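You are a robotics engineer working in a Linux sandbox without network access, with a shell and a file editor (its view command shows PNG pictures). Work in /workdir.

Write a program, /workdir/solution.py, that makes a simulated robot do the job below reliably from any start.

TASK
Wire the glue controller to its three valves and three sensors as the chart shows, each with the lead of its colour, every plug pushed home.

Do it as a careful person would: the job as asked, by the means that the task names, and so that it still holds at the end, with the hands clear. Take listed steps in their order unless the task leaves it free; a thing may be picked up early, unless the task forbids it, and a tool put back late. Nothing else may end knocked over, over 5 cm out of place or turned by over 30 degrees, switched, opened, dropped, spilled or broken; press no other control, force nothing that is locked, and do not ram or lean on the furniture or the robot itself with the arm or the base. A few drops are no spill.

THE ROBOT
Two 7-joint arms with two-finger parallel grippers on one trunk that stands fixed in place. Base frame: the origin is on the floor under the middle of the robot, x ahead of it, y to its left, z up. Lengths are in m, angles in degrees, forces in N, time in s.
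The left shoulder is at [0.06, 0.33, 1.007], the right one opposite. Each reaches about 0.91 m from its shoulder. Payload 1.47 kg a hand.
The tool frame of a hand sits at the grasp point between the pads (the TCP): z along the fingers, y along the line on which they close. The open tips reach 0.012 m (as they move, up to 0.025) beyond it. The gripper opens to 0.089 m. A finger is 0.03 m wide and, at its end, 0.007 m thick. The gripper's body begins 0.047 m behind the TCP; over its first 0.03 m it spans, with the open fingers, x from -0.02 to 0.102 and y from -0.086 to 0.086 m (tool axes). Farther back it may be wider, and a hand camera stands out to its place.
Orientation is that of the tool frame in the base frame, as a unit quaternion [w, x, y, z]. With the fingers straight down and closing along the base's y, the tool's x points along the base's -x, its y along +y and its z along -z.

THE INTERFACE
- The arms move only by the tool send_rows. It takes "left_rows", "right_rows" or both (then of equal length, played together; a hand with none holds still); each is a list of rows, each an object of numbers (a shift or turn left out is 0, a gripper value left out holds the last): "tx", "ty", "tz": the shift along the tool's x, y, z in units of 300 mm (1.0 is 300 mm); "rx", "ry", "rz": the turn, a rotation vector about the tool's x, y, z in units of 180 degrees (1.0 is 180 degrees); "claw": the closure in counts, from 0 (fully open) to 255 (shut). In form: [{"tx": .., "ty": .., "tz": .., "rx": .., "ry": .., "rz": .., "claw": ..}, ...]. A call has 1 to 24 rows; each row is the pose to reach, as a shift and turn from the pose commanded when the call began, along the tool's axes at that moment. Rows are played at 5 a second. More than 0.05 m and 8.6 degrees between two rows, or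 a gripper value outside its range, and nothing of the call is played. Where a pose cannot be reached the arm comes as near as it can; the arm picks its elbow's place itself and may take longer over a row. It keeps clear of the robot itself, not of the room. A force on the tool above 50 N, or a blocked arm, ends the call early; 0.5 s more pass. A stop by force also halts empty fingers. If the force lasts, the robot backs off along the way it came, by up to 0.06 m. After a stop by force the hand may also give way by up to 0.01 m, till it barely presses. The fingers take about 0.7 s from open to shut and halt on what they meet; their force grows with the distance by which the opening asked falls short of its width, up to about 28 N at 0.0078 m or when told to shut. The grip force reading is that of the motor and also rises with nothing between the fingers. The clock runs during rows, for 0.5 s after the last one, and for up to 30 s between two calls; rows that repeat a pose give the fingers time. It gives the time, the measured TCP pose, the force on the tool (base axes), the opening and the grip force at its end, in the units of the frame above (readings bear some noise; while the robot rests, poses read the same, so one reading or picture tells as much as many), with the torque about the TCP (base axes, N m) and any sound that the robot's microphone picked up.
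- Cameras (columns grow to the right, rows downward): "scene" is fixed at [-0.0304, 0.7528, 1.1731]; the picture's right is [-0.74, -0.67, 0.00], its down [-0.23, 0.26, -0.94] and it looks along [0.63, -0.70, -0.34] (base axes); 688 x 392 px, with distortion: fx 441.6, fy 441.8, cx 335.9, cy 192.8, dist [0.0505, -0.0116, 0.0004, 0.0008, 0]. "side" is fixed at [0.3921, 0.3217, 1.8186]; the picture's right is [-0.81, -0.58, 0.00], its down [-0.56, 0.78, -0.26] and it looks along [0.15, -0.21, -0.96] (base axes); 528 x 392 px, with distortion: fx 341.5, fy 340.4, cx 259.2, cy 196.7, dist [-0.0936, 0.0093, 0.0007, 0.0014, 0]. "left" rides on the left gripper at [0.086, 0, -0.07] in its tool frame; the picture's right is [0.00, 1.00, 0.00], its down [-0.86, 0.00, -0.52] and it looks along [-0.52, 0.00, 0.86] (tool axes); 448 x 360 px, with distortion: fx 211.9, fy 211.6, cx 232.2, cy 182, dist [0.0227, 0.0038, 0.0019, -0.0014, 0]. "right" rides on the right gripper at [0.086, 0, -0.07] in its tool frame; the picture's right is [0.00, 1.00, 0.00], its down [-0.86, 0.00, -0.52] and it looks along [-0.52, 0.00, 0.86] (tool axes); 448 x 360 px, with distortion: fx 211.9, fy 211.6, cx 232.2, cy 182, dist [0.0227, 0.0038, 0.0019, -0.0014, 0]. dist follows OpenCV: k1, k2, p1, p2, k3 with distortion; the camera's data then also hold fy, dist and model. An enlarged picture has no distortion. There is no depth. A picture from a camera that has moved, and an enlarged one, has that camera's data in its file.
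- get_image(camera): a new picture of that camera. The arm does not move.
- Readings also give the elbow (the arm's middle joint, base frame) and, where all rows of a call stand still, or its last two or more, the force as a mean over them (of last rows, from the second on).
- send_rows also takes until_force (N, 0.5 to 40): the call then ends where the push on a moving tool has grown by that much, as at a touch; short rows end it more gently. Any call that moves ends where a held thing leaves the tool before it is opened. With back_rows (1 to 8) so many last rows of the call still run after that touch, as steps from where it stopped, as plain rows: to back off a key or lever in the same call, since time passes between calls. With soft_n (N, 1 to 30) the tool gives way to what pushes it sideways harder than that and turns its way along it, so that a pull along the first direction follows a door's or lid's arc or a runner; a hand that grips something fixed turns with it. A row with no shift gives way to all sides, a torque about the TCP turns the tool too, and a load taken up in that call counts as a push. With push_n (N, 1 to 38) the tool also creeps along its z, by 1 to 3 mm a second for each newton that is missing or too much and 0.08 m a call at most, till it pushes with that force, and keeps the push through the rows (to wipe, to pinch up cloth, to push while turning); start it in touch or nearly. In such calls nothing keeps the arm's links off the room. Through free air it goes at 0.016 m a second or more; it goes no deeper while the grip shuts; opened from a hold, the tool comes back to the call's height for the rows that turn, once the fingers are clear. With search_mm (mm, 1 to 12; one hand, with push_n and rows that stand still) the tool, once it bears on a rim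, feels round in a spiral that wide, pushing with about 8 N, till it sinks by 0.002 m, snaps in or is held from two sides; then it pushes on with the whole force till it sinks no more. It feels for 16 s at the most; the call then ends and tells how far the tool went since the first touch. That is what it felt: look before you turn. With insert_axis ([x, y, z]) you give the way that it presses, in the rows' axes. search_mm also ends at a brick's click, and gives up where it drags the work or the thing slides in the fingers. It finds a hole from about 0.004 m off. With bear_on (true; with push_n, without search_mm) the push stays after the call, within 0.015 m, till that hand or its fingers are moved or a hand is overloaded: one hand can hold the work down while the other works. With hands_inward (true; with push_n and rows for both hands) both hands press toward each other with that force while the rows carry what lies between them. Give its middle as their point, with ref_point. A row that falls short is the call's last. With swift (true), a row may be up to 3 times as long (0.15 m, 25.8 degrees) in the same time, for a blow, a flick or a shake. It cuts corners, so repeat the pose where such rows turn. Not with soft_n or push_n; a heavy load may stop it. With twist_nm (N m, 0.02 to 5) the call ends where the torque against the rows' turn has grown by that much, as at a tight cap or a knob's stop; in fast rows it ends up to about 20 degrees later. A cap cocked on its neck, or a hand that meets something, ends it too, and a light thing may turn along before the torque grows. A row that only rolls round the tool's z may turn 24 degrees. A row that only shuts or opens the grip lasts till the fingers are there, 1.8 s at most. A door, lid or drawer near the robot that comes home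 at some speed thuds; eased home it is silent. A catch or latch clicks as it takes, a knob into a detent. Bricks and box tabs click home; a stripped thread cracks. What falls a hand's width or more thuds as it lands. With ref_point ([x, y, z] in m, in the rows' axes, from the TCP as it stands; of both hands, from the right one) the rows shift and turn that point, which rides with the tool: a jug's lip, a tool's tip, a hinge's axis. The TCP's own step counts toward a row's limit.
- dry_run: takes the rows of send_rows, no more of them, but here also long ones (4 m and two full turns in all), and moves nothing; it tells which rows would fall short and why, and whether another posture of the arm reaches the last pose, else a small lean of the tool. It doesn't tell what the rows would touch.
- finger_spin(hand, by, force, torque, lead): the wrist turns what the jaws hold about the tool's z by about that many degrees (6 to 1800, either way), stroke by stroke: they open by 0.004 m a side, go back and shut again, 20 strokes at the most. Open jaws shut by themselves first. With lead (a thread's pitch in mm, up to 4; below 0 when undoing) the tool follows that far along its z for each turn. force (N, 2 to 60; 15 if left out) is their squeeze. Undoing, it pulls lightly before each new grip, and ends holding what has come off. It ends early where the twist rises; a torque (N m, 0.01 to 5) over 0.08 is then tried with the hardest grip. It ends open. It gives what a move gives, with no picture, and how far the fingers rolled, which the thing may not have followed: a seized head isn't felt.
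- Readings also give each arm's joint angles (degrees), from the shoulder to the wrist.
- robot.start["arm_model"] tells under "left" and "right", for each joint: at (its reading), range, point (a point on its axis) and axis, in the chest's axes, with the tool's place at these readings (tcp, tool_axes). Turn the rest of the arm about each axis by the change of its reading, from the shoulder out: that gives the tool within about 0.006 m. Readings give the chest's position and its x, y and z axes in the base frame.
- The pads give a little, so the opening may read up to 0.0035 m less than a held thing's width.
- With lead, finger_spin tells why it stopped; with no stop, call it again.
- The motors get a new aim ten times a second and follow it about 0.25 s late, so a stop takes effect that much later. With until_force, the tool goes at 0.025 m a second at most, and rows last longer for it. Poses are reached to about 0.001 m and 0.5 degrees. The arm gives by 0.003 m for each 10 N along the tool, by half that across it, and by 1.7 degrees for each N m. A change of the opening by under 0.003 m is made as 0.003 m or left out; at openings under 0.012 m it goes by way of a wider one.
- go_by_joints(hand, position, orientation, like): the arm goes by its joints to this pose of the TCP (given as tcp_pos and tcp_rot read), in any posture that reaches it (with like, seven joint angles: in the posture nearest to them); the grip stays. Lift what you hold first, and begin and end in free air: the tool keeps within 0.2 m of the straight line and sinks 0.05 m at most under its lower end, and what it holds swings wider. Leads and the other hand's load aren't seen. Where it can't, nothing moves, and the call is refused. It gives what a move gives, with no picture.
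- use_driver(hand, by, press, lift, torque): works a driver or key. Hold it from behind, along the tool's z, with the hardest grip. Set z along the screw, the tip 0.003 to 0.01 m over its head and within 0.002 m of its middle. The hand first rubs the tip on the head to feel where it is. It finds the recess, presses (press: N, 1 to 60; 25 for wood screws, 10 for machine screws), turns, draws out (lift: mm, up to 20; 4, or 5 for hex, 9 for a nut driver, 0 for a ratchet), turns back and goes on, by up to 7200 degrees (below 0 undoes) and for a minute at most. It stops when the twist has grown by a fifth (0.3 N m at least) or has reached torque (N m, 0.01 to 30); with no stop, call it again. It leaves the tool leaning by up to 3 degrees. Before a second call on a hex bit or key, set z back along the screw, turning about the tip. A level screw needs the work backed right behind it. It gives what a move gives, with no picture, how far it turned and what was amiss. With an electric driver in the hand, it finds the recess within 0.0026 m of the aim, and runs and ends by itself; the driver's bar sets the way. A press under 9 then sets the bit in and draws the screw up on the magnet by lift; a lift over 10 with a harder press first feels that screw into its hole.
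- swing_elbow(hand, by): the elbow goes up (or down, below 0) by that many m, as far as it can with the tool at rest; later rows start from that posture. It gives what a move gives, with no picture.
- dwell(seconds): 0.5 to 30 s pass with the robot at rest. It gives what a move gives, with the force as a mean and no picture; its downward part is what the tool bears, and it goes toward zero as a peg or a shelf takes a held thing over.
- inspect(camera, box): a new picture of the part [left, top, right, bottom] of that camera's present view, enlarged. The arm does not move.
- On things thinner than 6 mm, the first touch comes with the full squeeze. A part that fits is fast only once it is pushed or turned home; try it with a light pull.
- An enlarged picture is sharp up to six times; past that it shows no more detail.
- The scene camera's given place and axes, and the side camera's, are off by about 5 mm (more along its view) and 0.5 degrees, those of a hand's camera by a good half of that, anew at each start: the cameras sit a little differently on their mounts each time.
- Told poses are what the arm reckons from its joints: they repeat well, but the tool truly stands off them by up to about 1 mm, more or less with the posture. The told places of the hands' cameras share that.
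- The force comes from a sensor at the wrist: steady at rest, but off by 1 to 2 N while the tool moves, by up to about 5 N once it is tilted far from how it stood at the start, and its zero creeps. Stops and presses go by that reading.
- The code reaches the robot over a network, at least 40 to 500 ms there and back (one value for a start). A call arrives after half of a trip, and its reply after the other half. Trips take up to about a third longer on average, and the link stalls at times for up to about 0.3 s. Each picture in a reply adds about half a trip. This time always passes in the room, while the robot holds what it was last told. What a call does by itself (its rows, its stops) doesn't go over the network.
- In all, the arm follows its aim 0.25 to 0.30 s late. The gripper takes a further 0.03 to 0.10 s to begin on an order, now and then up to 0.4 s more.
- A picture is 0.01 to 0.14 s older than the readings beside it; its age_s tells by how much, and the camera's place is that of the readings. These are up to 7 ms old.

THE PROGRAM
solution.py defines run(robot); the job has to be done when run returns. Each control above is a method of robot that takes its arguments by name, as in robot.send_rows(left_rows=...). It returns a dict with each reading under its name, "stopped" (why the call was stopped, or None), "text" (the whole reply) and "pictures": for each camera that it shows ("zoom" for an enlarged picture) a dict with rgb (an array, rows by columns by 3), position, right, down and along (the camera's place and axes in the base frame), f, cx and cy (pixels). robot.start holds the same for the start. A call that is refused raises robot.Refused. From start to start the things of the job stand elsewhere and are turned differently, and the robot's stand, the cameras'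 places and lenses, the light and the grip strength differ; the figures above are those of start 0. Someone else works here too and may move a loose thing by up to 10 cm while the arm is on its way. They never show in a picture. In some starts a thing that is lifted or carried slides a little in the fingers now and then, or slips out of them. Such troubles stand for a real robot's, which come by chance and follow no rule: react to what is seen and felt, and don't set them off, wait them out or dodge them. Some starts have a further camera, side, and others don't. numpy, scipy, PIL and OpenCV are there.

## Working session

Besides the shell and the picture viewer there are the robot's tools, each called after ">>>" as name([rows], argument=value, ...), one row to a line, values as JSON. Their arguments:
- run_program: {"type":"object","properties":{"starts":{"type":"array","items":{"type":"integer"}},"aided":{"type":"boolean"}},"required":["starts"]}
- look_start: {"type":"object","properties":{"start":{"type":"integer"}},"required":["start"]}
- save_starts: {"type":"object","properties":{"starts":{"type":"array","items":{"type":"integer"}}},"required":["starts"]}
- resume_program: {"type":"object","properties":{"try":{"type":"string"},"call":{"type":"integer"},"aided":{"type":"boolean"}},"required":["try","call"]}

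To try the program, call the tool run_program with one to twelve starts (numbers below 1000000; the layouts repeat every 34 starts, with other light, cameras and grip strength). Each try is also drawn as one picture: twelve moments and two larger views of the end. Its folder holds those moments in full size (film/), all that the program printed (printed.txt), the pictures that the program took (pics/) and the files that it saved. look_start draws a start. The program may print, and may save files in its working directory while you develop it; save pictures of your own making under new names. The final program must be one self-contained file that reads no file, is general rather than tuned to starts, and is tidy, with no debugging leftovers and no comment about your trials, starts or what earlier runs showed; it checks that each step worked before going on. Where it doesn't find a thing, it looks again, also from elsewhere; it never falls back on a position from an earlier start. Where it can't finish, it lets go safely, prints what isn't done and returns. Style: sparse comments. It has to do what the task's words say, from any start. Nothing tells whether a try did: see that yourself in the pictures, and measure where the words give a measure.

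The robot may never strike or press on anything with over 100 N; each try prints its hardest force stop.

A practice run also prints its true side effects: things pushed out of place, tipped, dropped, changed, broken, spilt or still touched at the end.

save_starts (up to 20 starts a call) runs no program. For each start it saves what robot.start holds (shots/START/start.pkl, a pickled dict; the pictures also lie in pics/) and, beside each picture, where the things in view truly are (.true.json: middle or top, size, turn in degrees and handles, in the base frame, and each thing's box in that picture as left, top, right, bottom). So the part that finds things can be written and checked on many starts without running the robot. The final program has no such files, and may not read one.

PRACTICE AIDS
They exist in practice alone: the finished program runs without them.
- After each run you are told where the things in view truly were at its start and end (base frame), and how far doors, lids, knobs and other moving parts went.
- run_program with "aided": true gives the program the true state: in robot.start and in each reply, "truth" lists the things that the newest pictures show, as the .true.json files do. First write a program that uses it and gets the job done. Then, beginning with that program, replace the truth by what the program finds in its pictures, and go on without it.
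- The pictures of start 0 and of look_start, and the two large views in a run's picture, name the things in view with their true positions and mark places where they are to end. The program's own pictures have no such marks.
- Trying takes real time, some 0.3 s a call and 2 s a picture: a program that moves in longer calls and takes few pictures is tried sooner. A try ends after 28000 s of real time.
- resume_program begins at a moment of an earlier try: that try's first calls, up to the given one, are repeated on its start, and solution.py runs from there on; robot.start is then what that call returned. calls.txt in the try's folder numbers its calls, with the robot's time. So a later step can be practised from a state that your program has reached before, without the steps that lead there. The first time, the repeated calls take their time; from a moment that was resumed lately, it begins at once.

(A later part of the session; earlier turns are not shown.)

```bash
cd /workdir; ls; ls src dev; wc -l src/*; cat src/a_head.py src/b_rig.py
```

```text
__pycache__
dev
old
pics
runs
shots
solution.py
src
start0
tools_truth.py
dev:
base.py
build.sh
cal.py
cam.py
chart_test.py
data.py
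dbg.py
depth.py
det.py
edit.py
exp_ins.py
exp_run.py
hov.py
lg.sh
mont.py
plan_off.py
resume.py
rig.py
sight_show.py
stats.py
survey_run.py
t1.py
t2.py
top.py

src:
a_head.py
b_rig.py
c_plugs.py
d_arms.py
e_plan.py
f_job.py
  125 src/a_head.py
  130 src/b_rig.py
  203 src/c_plugs.py
  158 src/d_arms.py
  330 src/e_plan.py
  390 src/f_job.py
 1336 total
"""Wires the glue controller to its valves and sensors.

Poses are [x, y, z, heading, pitch, roll]: heading is the way a held plug points, pitch leans the hand
back over the cable, roll turns it about the plug.
"""
from contextlib import suppress
from dataclasses import dataclass, replace
from itertools import islice, permutations, product

import cv2
import numpy as np
from scipy.optimize import least_squares
from scipy.spatial.transform import Rotation

# The share of red, green and blue light that each colour takes from white paper.
COLOURS = {'red': (.4, .8, .8), 'yellow': (.15, .25, .7), 'blue': (.8, .65, .4), 'green': (.8, .55, .7),
           'white': (.1, .1, .1), 'black': (.9, .9, .9)}
PORTS = [f'port {k}' for k in range(1, 7)]
DEVICES = ['valve A', 'valve B', 'valve C', 'photo eye', 'encoder', 'pressure']
# Rough place of each socket along the rig (left is positive); the true ones are measured.
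PATTERN = dict(zip(PORTS + DEVICES, (.105, .063, .021, -.021, -.063, -.105, .37, .29, .21, -.21, -.29, -.37)))
SIDE = {'left': 1, 'right': -1}
OTHER = {'left': 'right', 'right': 'left'}
UP = np.array([0., 0., 1.])
SOCKET_HEIGHT = .052
TABLE_OUT, TABLE_ALONG = .28, .6
PITCH = 30.
CABLE = .41
POSTURE = (20, -35, 0, 142, 0, 52, 20)


def wrap(angle):
    return (angle + 180) % 360 - 180


def direction(heading, tilt=0.):
    a, b = np.radians(heading), np.radians(tilt)
    return np.stack(np.broadcast_arrays(np.cos(a) * np.cos(b), np.sin(a) * np.cos(b), np.sin(b)), -1)


def bearing(vector):
    return np.degrees(np.arctan2(vector[..., 1], vector[..., 0]))


def span(vector):
    return np.linalg.norm(vector[..., :2], axis=-1)


def excess(x, limit):
    return np.maximum(x - limit, 0)


def posed(position, *angles):
    return np.stack(np.broadcast_arrays(*np.moveaxis(position, -1, 0), *angles), -1).astype(float)


def shifted(pose, shift):
    return np.concatenate([pose[..., :3] + shift, pose[..., 3:]], -1)


def between(goals, step, turn):
    """Poses that lead from the first goal through the others, no further apart than a step and a turn."""
    poses = []
    for start, d in zip(goals, np.diff(goals, axis=0)):
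        n = int(np.ceil(max(1, np.linalg.norm(d[:3]) / step, np.hypot(d[3], np.abs(d[4:]).sum()) / turn)))
        poses += [start + d * k / n for k in range(1, n + 1)]
    return poses


def frame(heading, pitch, roll):
    """The tool's axes, as columns."""
    heading, pitch, roll = np.broadcast_arrays(heading, np.radians(pitch), roll)
    ahead, right, up = direction(heading), -direction(heading + 90, roll), direction(heading + 90, roll + 90)
    cos, sin = np.cos(pitch)[..., None], np.sin(pitch)[..., None]
    return np.stack([cos * ahead + sin * up, right, sin * ahead - cos * up], -1)


def unit(v):
    return v / np.linalg.norm(v, axis=-1, keepdims=True)


def crossing(lines):
    """The point nearest to some lines, each given by two of its points."""
    across = [np.eye(3) - np.outer(unit(b - a), unit(b - a)) for a, b in lines]
    return np.linalg.lstsq(sum(across), sum(m @ a for m, (a, _) in zip(across, lines)), rcond=None)[0]


class View:
    """A picture with its camera; mount is the camera's true shift and turn from its told place."""

    def __init__(self, picture, hand):
        self.hand = hand
        self.rgb = np.asarray(picture['rgb'], np.float32)
        self.gray = self.rgb.mean(2)
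        u, _, vt = np.linalg.svd(np.array([picture['right'], picture['down'], picture['along']], float))
        self.told = np.array(picture['position'], float), u @ vt
        self.focal = np.array([picture['f'], picture.get('fy', picture['f'])])
        self.centre = np.array([picture['cx'], picture['cy']])
        self.dist = np.array(picture.get('dist', np.zeros(5)), float)
        self.remount(np.zeros(6))

    def remount(self, mount):
        position, axes = self.told
        self.position = position + axes.T @ mount[:3]
        self.axes = Rotation.from_rotvec(mount[3:]).as_matrix() @ axes
        return self

    def project(self, points):
        q = (points - self.position) @ self.axes.T
        n = q[..., :2] / np.maximum(q[..., 2:], 1e-4)
        if self.dist.any():
            k1, k2, p1, p2, k3 = self.dist
            x, y = n[..., 0], n[..., 1]
            r2 = np.minimum(x * x + y * y, 4)
            gain = 1 + r2 * (k1 + r2 * (k2 + r2 * k3))
            n = np.stack([x * gain + 2 * p1 * x * y + p2 * (r2 + 2 * x * x),
                          y * gain + p1 * (r2 + 2 * y * y) + 2 * p2 * x * y], -1)
        return n * self.focal + self.centre

    def sample(self, image, points):
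        """Values of an image at a 2-D array of points; NaN outside the picture."""
        uv = self.project(points).astype(np.float32)
        return cv2.remap(image, uv[..., 0], uv[..., 1], cv2.INTER_LINEAR, borderValue=(np.nan,) * 4)


class Rig:
    """The row of sockets. Its axes: out from the faces toward the robot, along to the left, up from the table."""

    def __init__(self, origin, yaw):
        self.origin, self.yaw = np.array(origin, float), yaw
        self.along, self.chart = dict(PATTERN), None
        self.table = origin[2] - SOCKET_HEIGHT

    def at(self, out, along, up=0.):
        out, along, up = (np.asarray(a, float)[..., None] for a in (out, along, up))
        foot = np.r_[self.origin[:2], self.table]
        return foot - out * direction(self.yaw) + along * direction(self.yaw + 90) + up * UP

    def local(self, points):
        d = points - np.r_[self.origin[:2], self.table]
        return np.stack([-d @ direction(self.yaw), d @ direction(self.yaw + 90), d[..., 2]], -1)

    def socket(self, name):
        return self.origin + self.along[name] * direction(self.yaw + 90)

    def solid(self, filled):
        """Points on the rig, the chart and the plugs that are in."""
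        blocks = [(-.12, 0, -.137, .137, .11), (-.12, 0, -.41, .41, .01), (-.14, -.13, -.2, .2, .4)]
        for along in map(self.along.get, DEVICES):
            blocks += [(-.04, 0, along - .023, along + .023, .082), (-.06, -.008, along - .028, along + .028, .125),
                       (-.025, -.015, along - .005, along + .005, .155)]
        plug = [(out, up) for out in (.01, .02, .03, .04) for up in (-.007, .007)] + [(.05, 0), (.058, -.003)]
        points = [self.at(out, self.along[name], SOCKET_HEIGHT + up) for name in filled for out, up in plug]
        for back, front, right, left, top in blocks:
            along = np.linspace(right, left, int((left - right) / .012) + 2)[:, None]
            points += list(self.at(front, along, np.linspace(0, top, int(top / .012) + 2)).reshape(-1, 3))
            points += list(self.at(np.linspace(back, front, 5), along, top).reshape(-1, 3))
        return np.array(points)

    def pose(self, out, along, up, heading=0., pitch=PITCH, roll=0.):
        return np.r_[self.at(out, along, up), self.yaw + heading, pitch, roll]


def find_rig(views):
    """Finds the row of light rings with dark middles."""
    step, best = .002, (0.,)
    y, x = np.mgrid[-.7:.7:step, .45:.95:step]
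    for z in (.775, .79, .805):
        grid, score = np.dstack([x, y, np.full_like(x, z)]), 0
        for view in views:
            ring = np.min([view.sample(view.gray, grid + [0, .0072 * np.cos(a), .0072 * np.sin(a)])
                           for a in np.arange(6) * np.pi / 3], 0)
            hole = view.sample(view.gray, grid)
            score = np.maximum(score, np.nan_to_num((ring - hole) / (ring + hole + 20)).clip(0, .4))
        score = cv2.GaussianBlur(cv2.dilate(score, np.ones((5, 5), np.uint8)), (0, 0), 2)
        for yaw in np.arange(-15, 15.1, .5):
            shifts = np.round(-np.outer(list(PATTERN.values()), direction(yaw + 90)[1::-1]) / step).astype(int)
            total = sum(np.roll(score, shift, (0, 1)) for shift in shifts)
            k = np.unravel_index(np.argmax(total), total.shape)
            best = max(best, (float(total[k]), x[k], y[k], z, yaw))
    return Rig(best[1:4], best[4]) if best[0] > 1.2 else None


def read_chart(view, rig):
    """The port and the device of each colour, or None if the view leaves a doubt.
    The chart leans behind the controller; lines run from a column of six port dots to a column of the devices."""
    down, right = np.mgrid[-.05:.23:.001, -.06:.25:.001]
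    patch = np.nan_to_num(view.sample(view.rgb, rig.at(-.256 + .342 * down, .1 - right, .326 - .94 * down)), nan=255)
    ink = 1 - patch / (np.percentile(patch, 70, axis=(0, 1)) + 1)
    dots = cv2.blur(np.float32(ink.min(2)), (11, 11))
    column = sum(dots[row:row + 100, :120] for row in range(0, 216, 36))
    (top, left), ends = np.unravel_index(column.argmax(), column.shape), []
    for start, stop in ((14, 28), (140, 165)):
        lines = cv2.blur(ink[:, left + start:left + stop], (1, 3)).mean(1)
        rows = (np.linspace(top + a, top + 180 + b, 6).round().astype(int) for a, b in product(range(-7, 8), repeat=2))
        seen = max((lines.take(k, 0, mode='clip') for k in rows), key=lambda inks: inks.std(1).sum() + .1 * inks.min(1).max())
        gaps = .9 * seen[:, None] / max(seen.max(), .4) - list(COLOURS.values())
        misfits = np.linalg.norm(gaps - .5 * gaps.mean(2, keepdims=True), axis=2)
        ends.append(misfits.argmin(0))
        DEBUG.append((seen, misfits, dots[top, left]))  #DBG
        if (misfits.argmin(1)[ends[-1]] != np.arange(6)).any() or misfits.min(0).max() > .3:
            return None
    return {colour: (PORTS[i], DEVICES[j]) for colour, i, j in zip(COLOURS, *ends)}


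def locate_socket(view, guess, yaw, reach, least=.85):
    """The point of the face plane on which an empty socket shows, or None."""
    step, half = .00025, 32
    k = np.arange(-half - int(reach / step), half + int(reach / step) + 1) * step
    points = guess + k[None, :, None] * direction(yaw + 90) + k[:, None, None] * UP
    patch = view.sample(view.gray, points)
    if np.isnan(patch).any():
        return None
    r = np.hypot(*np.mgrid[-half:half + 1, -half:half + 1]) * step
    window = (r <= half * step).astype(np.float32)
    model = np.clip((r - .0045) / .002, -.5, .5).astype(np.float32)
    model = (model - model[window > 0].mean()) * window
    match, mean, square = (cv2.matchTemplate(a, b, cv2.TM_CCORR) for a, b in
                           ((patch, model / np.linalg.norm(model)), (patch, window), (patch * patch, window)))
    match /= np.sqrt(np.maximum(square - mean * mean / window.sum(), 0) + 25 * window.sum())
    j, i = np.unravel_index(np.argmax(match), match.shape)
    if match[j, i] < least or min(i, j) == 0 or max(i, j) == len(match) - 1:
        return None
    return points[j + half, i + half]


def calibrate(rig, views, table=None):
    """Adjusts the rig and both camera mounts to the sockets seen; gives the mounts and the sockets seen."""
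    names, nominal = list(PATTERN), np.array(list(PATTERN.values()))
    spread = np.r_[np.tile([.003] * 3 + [.005] * 3, 2), [.0007 if 'port' in n else .004 for n in names]]

    def apply(x):
        rig.origin, rig.yaw, rig.along = x[:3], np.degrees(x[3]), dict(zip(names, nominal + x[16:]))
        mounts = {'left': x[4:10], 'right': x[10:16]}
        for view in views:
            view.remount(mounts[view.hand])
        return mounts

    def misfit(x):
        apply(x)
        errors = [(view.project(rig.socket(name)) - uv) * weight for view, name, uv, weight in seen]
        height = [] if table is None else [(x[2] - table - SOCKET_HEIGHT) / .0001]
        return np.concatenate(errors + [x[4:] / spread, height])

    x = np.r_[rig.origin, np.radians(rig.yaw), np.zeros(24)]
    for reach in (.014, .006):
        apply(x)
        found = [(v, n, locate_socket(v, rig.socket(n), rig.yaw, reach)) for v in views for n in names]
        seen = [(v, n, v.project(p), 1 / (v.focal * .0005 / np.linalg.norm(p - v.position) + .2))
                for v, n, p in found if p is not None]
        x = least_squares(misfit, x, loss='soft_l1', x_scale=.003).x
    rig.table = x[2] - SOCKET_HEIGHT
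    return apply(x), {name for _, name, _, _ in seen}
```

```bash
cd /workdir; cat src/f_job.py; cat dev/build.sh; cat dev/dbg.py
```

```text
VIEWPOINTS = ((.245, .26), (.21, .19), (.27, .33))
SEARCH = [(0, 0)] + [(.0022 * np.sin(a), .0022 * np.cos(a)) for a in np.arange(6) * np.pi / 3]


class Job:
    def __init__(self, robot):
        self.arms = Arms(robot)
        self.rig = self.plan = self.rig_views = self.last_views = self.held = None
        self.tints, self.seats = {}, {}

    def find_rig(self):
        arms = self.arms
        views = [camera for camera, _ in arms.cameras.values()]
        for x, y, z in ((.44, -.03, 1.), (.5, .08, 1.04), (.4, -.12, 1.08)):
            arms.station({hand: np.array([x, y + .25 * side, z, 0, 45, 0]) for hand, side in SIDE.items()})
            views += [arms.look(hand, box) for hand in SIDE for box in ([0, 0, 250, 200], [198, 0, 448, 200])]
            rig = find_rig(views)
            if rig is None:
                continue
            for out, along, heading, roll in ((.17, .16, 0, -30), (.17, .33, 0, 30), (.16, .27, -70, 0)):
                arms.move({hand: rig.pose(out, side * along, .17, side * heading, PITCH, side * roll) for hand, side in SIDE.items()})
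                views += [arms.look(hand) for hand in SIDE]
            mounts, seen = calibrate(rig, views)
            if len(seen) >= 10:
                self.rig, self.plan, self.rig_views, arms.mounts = rig, Planner(arms, rig), views, mounts
                return True
        return False

    def feel_table(self):
        """Touches a bare spot with each hand, and sets the rig's height and the cameras by it."""
        arms, rig, clutter = self.arms, self.rig, self.plan.clutter
        heights, space = [], np.min(list(clutter.space.values()), 0)
        for hand, side in SIDE.items():
            out, along = np.mgrid[.1:.22:.005, .12:.42:.005].reshape(2, -1)
            spots = rig.at(out, side * along, .0075)
            spot = spots[np.argmax(np.minimum(clutter.read(space, spots), 30) - 20 * np.abs(along - .25))]
            resting = Grip(shift=13).pose(posed(spot, rig.yaw, 0))
            arms.move({hand: shifted(resting, .012 * UP)}, opening=.02)
            if arms.move({hand: shifted(resting, -.014 * UP)}, step=.002, until_force=4):
                heights.append(arms.measured(hand)[2] - resting[2] + rig.table + .0015)
            dbg('touch', hand, np.array(heights), rig.table, arms.force(hand))  #DBG
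            arms.move({hand: shifted(resting, .1 * UP)})
        if heights:
            arms.mounts, _ = calibrate(rig, self.rig_views, np.mean(heights))
        dbg('rig', rig.origin, rig.yaw, arms.mounts['left'] * 1e3, arms.mounts['right'] * 1e3)  #DBG

    def survey(self, viewpoint=0):
        """Looks over the table with both hands, for the loose plugs and the cables."""
        arms, rig, plan = self.arms, self.rig, self.plan
        out, along = VIEWPOINTS[viewpoint % len(VIEWPOINTS)]
        arms.station({hand: rig.pose(out, side * along, .3, 0, 22) for hand, side in SIDE.items()})
        views = []
        for hand in SIDE:
            tiles = [arms.look(hand, box) for box in ([0, 0, 268, 215], [180, 0, 448, 215])]
            self.tints[hand] = table_tint(tiles, rig)
            views += [classify(tile, self.tints[hand], rig.table) for tile in tiles]
        for socket in list(plan.filled):
            if any(locate_socket(view, rig.socket(socket), rig.yaw, .005) is not None for view in views):
                dbg('EMPTY', socket)  #DBG
                plan.filled.remove(socket)
        plan.clutter, plan.solid, plan.plugs = Clutter(views, rig), rig.solid(plan.filled), {}
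        for colour in filter(plan.free_sockets, COLOURS):
            loose, found = len(plan.free_sockets(colour)), []
            for lift, least in ((0, .6), (.025, .6), (0, .45))[:3 - viewpoint % 2]:
                if len(found) < loose:
                    found += [f for view in views for f in find_plugs(view, colour, rig, lift, least)]
                    found = [f for f in distinct(found) if not self.is_seated(colour, f[1])]
            plan.plugs[colour] = [pose for _, pose in found[:loose]]
        dbg_survey(self, views)  #DBG

    def is_seated(self, colour, plug):
        out, along, _ = self.rig.local(plug[:3])
        sockets = self.plan.filled & set(PATTERN if colour in ('black', 'white') else self.rig.chart[colour])
        near = any(abs(along - self.rig.along[socket]) < .05 for socket in sockets)
        return near and out < .03 and abs(wrap(plug[3] - self.rig.yaw)) < 25

    def hover(self, step, spot, sideways=0.):
        hand, other = step.hand, OTHER[step.hand]
        self.arms.move({hand: self.plan.above(spot, sideways), other: self.plan.parking(other)}, opening=.029)
        return classify(self.arms.look(hand, [107, 2, 357, 202]), self.tints[hand], self.rig.table)

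    def measure_plug(self, step):
        """Measures the plug from two places above it; gives the last view and its pose, or no pose if it is gone."""
        rig, plug, sightings = self.rig, step.spot, []
        outward = (self.arms.shoulders[step.hand] - plug[:3]) @ direction(plug[3] + 90)
        for sideways in (.06 * np.sign(outward), 0):
            view, found = self.hover(step, plug, sideways), []
            for lift in (0, .02, .04):
                found = found or [p for _, p in distinct(find_plugs(view, step.colour, rig, lift))
                                  if span(p - plug) < .03 and abs(wrap(p[3] - plug[3])) < 30]
            if not found:
                dbg('not found at hover', sideways)  #DBG
                return view, []
            seen = min(found, key=lambda p: span(p - plug))
            plug = posed(seen[:3], plug[3] + wrap(seen[3] - plug[3]), 0)
            sightings.append((view, seen[:3]))
        free = posed(crossing([(view.position, point) for view, point in sightings]), plug[3], 0)
        for gap, spread in ((2., [.001, .001, .002, 2, 8]), (.9, [.0005, .0005, .001, 1, 3])):
            scores = [plug_score(view, step.colour, gap) for view, _ in sightings]
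            score, free = climb(lambda poses: sum(s(poses) for s in scores) / 2, free, spread)
        dbg_plug(self, 'hover %.2f' % score, step.colour, free)  #DBG
        height = free[2] - rig.table
        if score < .5 or not -.008 < height < .07:
            return view, []
        steepest = 4 + 2600 * excess(height, .0075)
        free[4] = np.clip(free[4], -steepest, steepest)
        if height < .0135 and abs(free[4]) < 5.5:
            ray = free[:3] - view.position
            free = posed(free[:3] + ray * (.0075 - height) / ray[2], free[3], 0)
        free[2] = max(free[2], rig.table + .0075)
        return view, [free]

    def examine(self, step):
        """Looks at the spot from close by, and settles on a grip; false if there is no good one."""
        grips = CABLE_GRIPS if step.beyond else PLUG_GRIPS
        view, spots = (self.hover(step, step.spot), []) if step.beyond else self.measure_plug(step)
        out, along, _ = self.rig.local(step.spot[:3])
        clutter = Clutter([view], self.rig, ((out - .08, out + .08), (along - .08, along + .08)), 0)
        if step.beyond:
            for spot in clutter.cables(step.colour, 5):
                turn = wrap(2 * (spot[3] - step.spot[3])) / 2
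                if span(spot - step.spot) < .025 and abs(turn) < 35:
                    spots.append(posed(spot[:3], step.spot[3] + turn, 0))
        choices = [(*self.plan.choose_grip(step.hand, step.colour, spot, grips, clutter, True), spot) for spot in spots]
        cost, grip, spot = min(choices, key=lambda c: c[0] + 20 * span(c[2] - step.spot), default=(np.inf, None, None))
        dbg_grip(self, step, view, cost, grip, spot)  #DBG
        if grip is None:
            self.plan.missed_grips.append((step.grip, step.spot))
            return False
        if cost > step.grip.cost + step.crowding + 2.5:
            self.plan.crowded.append((cost, step.spot))
            return False
        step.spot, step.grip = spot, grip
        step.alone = not step.beyond and self.plan.crowding(step.colour, spot, grip, clutter, True) < .5
        return True

    def pick(self, step):
        arms, hand, grip = self.arms, step.hand, step.grip
        pose, start = grip.pose(step.spot), grip.pose(step.spot, .06)
        while not self.plan.is_clear(start, .003, .03) and start[2] < self.rig.table + .2:
            start[2] += .01
        stopped = arms.move({hand: [start, grip.pose(step.spot, .045)]}, opening=grip.opening * 1e-3, step=.025)
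        stopped = stopped or arms.move({hand: pose}, step=.005, until_force=4.5)
        off = arms.measured(hand) - pose
        if off[2] < .0055 - grip.lift * 5e-4 and span(off) < .004:
            arms.move({hand: shifted(arms.aim[hand], .0007 * stopped * UP)}, opening=0)
            dbg('closed', arms.width(hand), 'short', off[2], bool(stopped))  #DBG
            if grip.widths[0] < arms.width(hand) < (DIAGONAL if step.alone else grip.widths[1]):
                centre = [.013 - grip.shift * 1e-3, 0, -.0232 - grip.lift * 1e-3 - max(off[2], 0)]
                self.held = frame(0, PITCH, 0).T @ np.array([centre, [1, 0, 0]]).T
                return True
        dbg('pick failed', off, stopped)  #DBG
        self.plan.missed_grips.append((grip, step.spot))
        self.let_go(hand, grip.opening * 1e-3, start)
        return False

    def let_go(self, hand, opening, leave):
        self.arms.move({hand: self.arms.aim[hand]}, opening=max(opening, self.arms.width(hand) + .004))
        self.arms.move({hand: leave}, step=.025)

    def holds(self, hand):
        return self.arms.width(hand) > .002

    def carry(self, step):
        """Lifts a lead clear of the others and lays it out anew on the way to the goal; false if it caught or slipped."""
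        arms, plan, hand = self.arms, self.plan, step.hand
        up, across, down = plan.route(step)
        plan.crowded = []
        if not arms.pull(hand, up, min(6 + 4 * plan.snags[step.colour], 26)):
            if self.holds(hand):
                dbg('SNAG', arms.force(hand))  #DBG
                plan.snags[step.colour] += 1
                plan.missed_grips.append((step.grip, step.spot))
            return False
        dbg_hang(self, step, 'risen', across)  #DBG
        if across is not None and (arms.glide(hand, across) or arms.move({hand: down}, step=.022)):
            return False
        return self.holds(hand)

    def set_down(self, hand, opening):
        """Lowers what a hand holds to the table, nearer to the shoulder if need be, and lets go."""
        arms, rig = self.arms, self.rig
        here, easy = arms.aim[hand], rig.pose(.2, .3 * SIDE[hand], 0)
        for share in (0, .15, .4, .8):
            x, y, _, heading, _, _ = here + share * (easy - here)
            low = np.array([x, y, rig.table + .031, heading, PITCH, 0])
            while not self.plan.is_clear(low, .005):
                low = shifted(low, -.01 * direction(rig.yaw))
            arms.move({hand: [np.r_[low[:2], arms.aim[hand][2], low[3:]], low]}, step=.02, until_force=4)
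            if arms.aim[hand][2] < rig.table + .08:
                break
        self.let_go(hand, opening, shifted(low, .09 * UP))

    def put_back(self, step):
        """Finds a good place for a plug that would not go in."""
        self.arms.move({OTHER[step.hand]: self.plan.parking(OTHER[step.hand])})
        step.socket, step.spot = None, self.held_plug(step.hand)
        self.plan.aim_goal(step)
        if self.plan.can_do(step):
            self.carry(step)

    def held_plug(self, hand):
        pose = self.arms.measured(hand)
        centre, axis = (frame(*pose[3:]) @ self.held).T
        return posed(pose[:3] + centre, bearing(axis), np.degrees(np.arcsin(axis[2])))

    def sight(self, step, doubt):
        """Measures the held plug and its socket with both cameras; gives the socket's place, or None.
        doubt is by how many degrees the plug may have tipped in the fingers."""
        arms, rig, hand = self.arms, self.rig, step.hand
        expected, socket = self.held_plug(hand), rig.socket(step.socket)
        corners = np.array(list(product((-.016, .016), repeat=3)))
        points = np.r_[socket + corners * [.3, 1, 1], expected[:3] + .02 * direction(*expected[3:]) + corners]
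        own, side = views = self.last_views = [classify(arms.look_at(h, points), self.tints[h], rig.table) for h in (hand, OTHER[hand])]
        seen = [locate_socket(view, socket, rig.yaw, .007, .75) for view in views]
        if seen[0] is not None:
            ray = seen[0] - own.position
            socket = own.position + ray * (socket[2] - own.position[2]) / ray[2]
        if seen[1] is not None:
            ray, off = unit(seen[1] - side.position), socket - side.position
            side.position = side.position + off - ray * (off @ ray)
        plug = expected
        for gap, spread, count in ((1.8, [.004, .0007, .003, 0, 6], 400), (.8, [.001, .0004, .001, 0, 3], 150),
                                   (.3, [.0003, .0002, .0003, 0, 1.5], 150)):
            scores = [nose_score(view, plug, gap) for view in views]
            _, plug = climb(lambda poses: sum(s(poses) for s in scores), plug, spread, 12, count)
        fits = [float(s(plug[None])[0]) for s in scores]
        dbg_sight(self, step, views, plug, expected, socket, seen, fits)  #DBG
        if min(fits) < .12:
            return None
        tipped = plug[4] - expected[4]
        axis = direction(plug[3], plug[4] - tipped * np.exp(-(tipped / 6) ** 2) * 4 / (4 + doubt ** 2))
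        centre, pose = plug[:3] + .022 * (direction(*plug[3:]) - axis), arms.measured(hand)
        self.held = frame(*pose[3:]).T @ np.array([centre - pose[:3], axis]).T
        return socket

    def aligned(self, nose, roll, dip=1.):
        """The hand's pose that puts the middle of the held plug's nose at a point, dipping by a few degrees."""
        centre, axis = self.held.T
        pitch = np.degrees(np.arctan2(axis[2], axis[0])) - dip
        return posed(nose - frame(self.rig.yaw, pitch, roll) @ (centre + .022 * axis), self.rig.yaw, pitch, roll)

    def giving(self, force, most):
        """A short shift that gives way to side forces, and goes on toward a push of 23 N."""
        ahead = direction(self.rig.yaw)
        push = -force @ ahead
        return .0003 * (force + push * ahead) + ahead * np.clip((23 - push) * .0004, 0, most)

    def push(self, hand, socket, roll):
        """Pushes the held plug in by short steps; tells how it ended."""
        arms, ahead = self.arms, direction(self.rig.yaw)
        near = self.aligned(socket - .009 * ahead, roll)
        arms.settle(hand, near)
        arms.heard, zero, nose = '', arms.force(hand), socket - .001 * ahead
        dips = [1., 4., -2., 7.]
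        for _ in range(20):
            stopped = arms.move({hand: self.aligned(nose, roll, dips[0])}, step=.003, turn=1.5, hold=1, pressing=True)
            force, plug = arms.force(hand) - zero, self.held_plug(hand)
            push, depth = -force @ ahead, (plug[:3] + .027 * direction(*plug[3:]) - socket) @ ahead
            dbg('   push %.1f mm' % (depth * 1e3), force.round(1), dips[0], arms.heard)  #DBG
            if 'snap' in arms.heard:
                arms.move({hand: shifted(arms.aim[hand], .0003 * force)}, pressing=True)
                return 'home'
            jammed = push > 20.5 or depth > .0125
            if stopped or push > 12 and depth < .003 or jammed and len(dips) == 1:
                break
            nose, dips = nose + self.giving(force, 0 if jammed else .002), dips[int(jammed):]
        arms.move({hand: shifted(arms.aim[hand], (near - arms.aim[hand])[:3] @ ahead * ahead)}, step=.004, pressing=True)
        return 'rim' if depth < .003 and not stopped else 'stuck'

    def off_seat(self, seat):
        return shifted(seat, .05 * UP - .025 * direction(self.rig.yaw))

    def press_home(self, socket):
        """Takes a seated plug as it was left, and pushes it once more."""
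        arms, (hand, seat) = self.arms, self.seats[socket]
        other, above = OTHER[hand], shifted(self.off_seat(seat), .04 * UP)
        arms.move({hand: above, other: self.plan.parking(other)}, opening=.026)
        arms.move({hand: shifted(seat, (self.off_seat(seat) - seat)[:3] * .6)}, step=.02)
        arms.move({hand: seat}, step=.008, until_force=6)
        zero, arms.heard = arms.force(hand), ''
        if arms.arrived(hand, seat):
            arms.move({hand: seat}, opening=0)
            for _ in range(9):
                force = arms.force(hand) - zero
                dbg('   press', socket, force.round(1), arms.width(hand), ((arms.measured(hand) - seat)[:3] * 1e3).round(1), arms.heard)  #DBG
                if -force @ direction(self.rig.yaw) > 18.5 or arms.width(hand) < .012:
                    break
                arms.move({hand: shifted(arms.aim[hand], self.giving(force, .003))}, step=.003, hold=1, pressing=True)
            arms.move({hand: shifted(arms.aim[hand], .00035 * force)}, step=.004, pressing=True)
        self.let_go(hand, .026, [self.off_seat(seat), above])

    def plug_in(self, step):
        arms, rig, plan, hand = self.arms, self.rig, self.plan, step.hand
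        roll, side = plan.socket_roll(hand, step.socket), -SIDE[hand]
        standoff = plan.socket_pose(step.socket, STANDOFF, roll)
        if not arms.can_follow({hand: plan.socket_pose(step.socket, -.015, roll)}):
            return False
        arms.move({OTHER[hand]: rig.pose(.16, rig.along[step.socket] + side * .29, .15, 0, PITCH, -side * 30)})
        for doubt in (1, 3, 3):
            arms.move({hand: standoff}, step=.015)
            socket = self.sight(step, doubt) if self.holds(hand) and arms.arrived(hand, standoff, 3) else None
            if socket is None:
                return False
            home = self.aligned(socket + .005 * direction(rig.yaw), roll)
            if abs(home[4] - PITCH) > 13 or room(home, .016, rig.solid(())) < .001:
                dbg('held askew', home, room(home, .016, rig.solid(())))  #DBG
                return False
            for across, up in SEARCH if doubt > 1 else SEARCH[:1]:
                ended = self.push(hand, socket + across * direction(rig.yaw + 90) + up * UP, roll)
                dbg('PUSH', step.socket, ended)  #DBG
                if ended != 'rim' or not self.holds(hand):
                    break
            if ended == 'home':
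                plan.filled.add(step.socket)
                self.seats[step.socket] = hand, arms.measured(hand)
                self.let_go(hand, .025, self.off_seat(arms.aim[hand]))
                return True
            if ended == 'rim' and doubt == 1:
                self.rig_views += self.last_views
                arms.mounts, _ = calibrate(rig, self.rig_views, rig.table)
                dbg('rig', rig.origin, rig.yaw, arms.mounts['left'] * 1e3, arms.mounts['right'] * 1e3)  #DBG
        arms.move({hand: standoff}, step=.015)
        return False

    def do(self, step):
        """Does a step; true if a plug went home."""
        plan, hand = self.plan, step.hand
        dbg_step(self, step)  #DBG
        if not self.examine(step) or not self.pick(step):
            return False
        if step.grip.rough and step.socket:
            step.socket = None
            plan.aim_goal(step)
        if self.carry(step) and step.socket:
            if self.plug_in(step):
                return True
            plan.missed_sockets.append((hand, step.socket))
            if self.holds(hand):
                self.put_back(step)
        if self.holds(hand):
            plan.used_places.append((step.colour, self.arms.aim[hand][:3]))
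            self.set_down(hand, step.grip.opening * 1e-3)
        return False

    def wire(self):
        self.survey()
        self.feel_table()
        plan, fruitless, pressed = self.plan, 0, False
        for _ in range(64):
            self.survey(fruitless // 2)
            if fruitless > 20 or pressed and not self.unplugged():
                return
            pressed = not self.unplugged()
            if pressed:
                for socket in PATTERN:
                    self.press_home(socket)
                continue
            step = next(filter(plan.can_do, plan.steps()[:25]), None)
            plan.stalled = step is None
            done = step and self.do(step)
            fruitless = 0 if done else fruitless + 1
            if step:
                plan.idle_steps[step.colour] = 0 if done else plan.idle_steps[step.colour] + 1

    def unplugged(self):
        return [socket for socket in PATTERN if socket not in self.plan.filled]

    def release(self):
        """Lays down what a hand still holds."""
        for hand in SIDE:
            if self.holds(hand) and self.arms.width(hand) < DIAGONAL:
                self.set_down(hand, .025)


def run(robot):
    job = Job(robot)
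    if not job.find_rig():
        print('Nothing is wired: the sockets were not found.')
        return
    for _ in range(3):
        try:
            job.wire()
            break
        except robot.Refused as refusal:
            print('The robot refused a call:', refusal)
            job.release()
    print('Not plugged: ' + ', '.join(job.unplugged()) if job.unplugged() else 'All twelve plugs are home.')


#!/bin/bash
cd /workdir
if [ "$1" = final ]; then cat src/[a-z]_*.py | grep -v '#DBG' > solution.py
else cat src/[a-z]_*.py dev/dbg.py $1 > solution.py; fi
python3 -m py_compile solution.py


import pickle, os
np.set_printoptions(suppress=True, precision=4, linewidth=200)
LOG = open('log.txt', 'w')
STATE = {'n': 0, 'truth': [], 'clock': 0, 'calls': 0}
def dbg(*a):
    print('[%d %.0f]' % (STATE['calls'], STATE['clock']), *[('%.4f' % x if isinstance(x, float) else x) for x in a], file=LOG, flush=True)
def dbg_move(arms, paths, k):
    r = arms.reply
    for h, path in paths.items():
        q = path[k:k + 24][-1]; e = (arms.measured(h) - q) * [1e3, 1e3, 1e3, 1, 1, 1]
        dbg('   mv', h[0], q.round(3).tolist(), 'err', e.round(1).tolist() if np.abs(e).max() > 1.6 else '', 'F', r[h + '_force'], 'w', r[h + '_grip_width'], np.round(r[h + '_joint angles']).astype(int).tolist(), (r['stopped'] or '')[:90], r.get('heard') or '')
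def true_near(colour, p):
    T = [t for t in STATE['truth'] if t['name'] == colour + ' plug']
    if not T: return 'no truth'
    t = min(T, key=lambda t: np.linalg.norm(np.array(t['centre']) - p[:3]))
    return 'true-est %s tilt %d' % (((np.array(t['centre']) - p[:3]) * 1e3).round(1).tolist(), t['tilt'] - 90)
def dbg_plug(job, tag, colour, p):
    dbg(tag, job.rig.local(p[:3]), p[3:].round(1), true_near(colour, p))
def keep(name, job, views, **more):
    STATE['n'] += 1
    pickle.dump(dict(pics=[(v.raw, v.hand) for v in views], rig=(job.rig.origin, job.rig.yaw, job.rig.along, job.arms.mounts), tints=job.tints, filled=set(job.plan.filled), truth=STATE['truth'], **more), open('%03d_%s.pkl' % (STATE['calls'], name), 'wb'))
def dbg_survey(job, views):
    keep('map', job, views, plugs=job.plan.plugs)
    dbg('MAP', ' '.join('%s:%s' % (c[:3], ','.join('(%.0f %.0f %.0f)' % (*job.rig.local(p[:3])[:2] * 1e3, wrap(p[3])) for p in P)) for c, P in job.plan.plugs.items()))
def dbg_sight(job, step, views, plug, expected, socket, seen, fits):
    keep('sight', job, views, plug=plug, expected=expected, socket=step.socket, colour=step.colour)
    dbg('sight est-exp', ((plug - expected) * [1e3, 1e3, 1e3, 1, 1]).round(1), 'tilt %.1f' % plug[4], 'socket', ((socket - job.rig.socket(step.socket)) * 1e3).round(1), [s is not None for s in seen], np.round(fits, 2), true_near(step.colour, plug))
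def loc(job, p):
    return '-' if p is None else '(%.0f %.0f %.0f)' % (*job.rig.local(p[:3])[:2] * 1e3, p[3])
def gname(g):
    return None if g is None else 'sh%d li%g ro%g op%d%s' % (g.shift, g.lift, g.roll, g.opening, ' rough' * g.rough)
LIMIT = 99
def dbg_step(job, s):
    STATE['steps'] = STATE.get('steps', 0) + 1
    if STATE['steps'] > LIMIT: raise SystemError('step limit')
    dbg('STEP', s.colour, s.hand, 'cost %.1f' % s.cost, loc(job, s.spot), gname(s.grip), 'beyond %.2f%s' % (s.beyond, ' back' * int(s.backward)), '->', s.socket or loc(job, s.goal), 'landing', loc(job, s.landing))
def dbg_grip(job, step, view, cost, grip, spot):
    keep('hover', job, [view], spot=spot, colour=step.colour)
    dbg('grip %.1f' % cost, gname(grip), loc(job, spot))
def dbg_hang(job, step, tag, across):
    if across is None or not HANG_PICS: return
    r = job.arms.robot.get_image(camera='scene'); pose = job.arms.measured(step.hand)
    T = [(np.array(t['centre']) - pose[:3]) for t in STATE['truth'] if t['name'] == step.colour + ' plug']
    dbg('hang', tag, 'pitch %.0f' % pose[4], [(np.array([d @ direction(pose[3]), d @ direction(pose[3] + 90), d[2]]) * 1e3).round().tolist() for d in T])
def dbg_tops(job):
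    views = []
    for a in (.063, .29):
        if a < .1:
            for h, side in SIDE.items():
                job.arms.move({h: job.rig.pose(.075, side * a, .16), OTHER[h]: job.plan.parking(OTHER[h])}, opening=.03)
                views.append(job.arms.look_at(h, job.rig.at([[-.01], [.05]], side * a + np.array([-.06, .06]), .052).reshape(-1, 3)))
        else:
            job.arms.move({h: job.rig.pose(.075, side * a, .16) for h, side in SIDE.items()})
            views += [job.arms.look_at(h, job.rig.at([[-.01], [.05]], side * a + np.array([-.1, .1]), .052).reshape(-1, 3)) for h, side in SIDE.items()]
    keep('tops', job, views)
HANG_PICS = False
_view_init = View.__init__
def _init(self, picture, hand):
    _view_init(self, picture, hand); self.raw = picture
View.__init__ = _init
class Spy:
    def __init__(s, robot): s._r = robot
    def __getattr__(s, name):
        a = getattr(s._r, name)
        if name in ('start', 'Refused'): return a
        def f(**k):
            r = a(**k); STATE['calls'] += 1
            if r.get('truth'): STATE['truth'] = r['truth']
            if 'clock' in r: STATE['clock'] = r['clock']
            return r
        return f
_run = run
def run(robot):
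    try: _run(Spy(robot))
    except Exception:
        import traceback; dbg(traceback.format_exc()); print(traceback.format_exc()[-600:])
```

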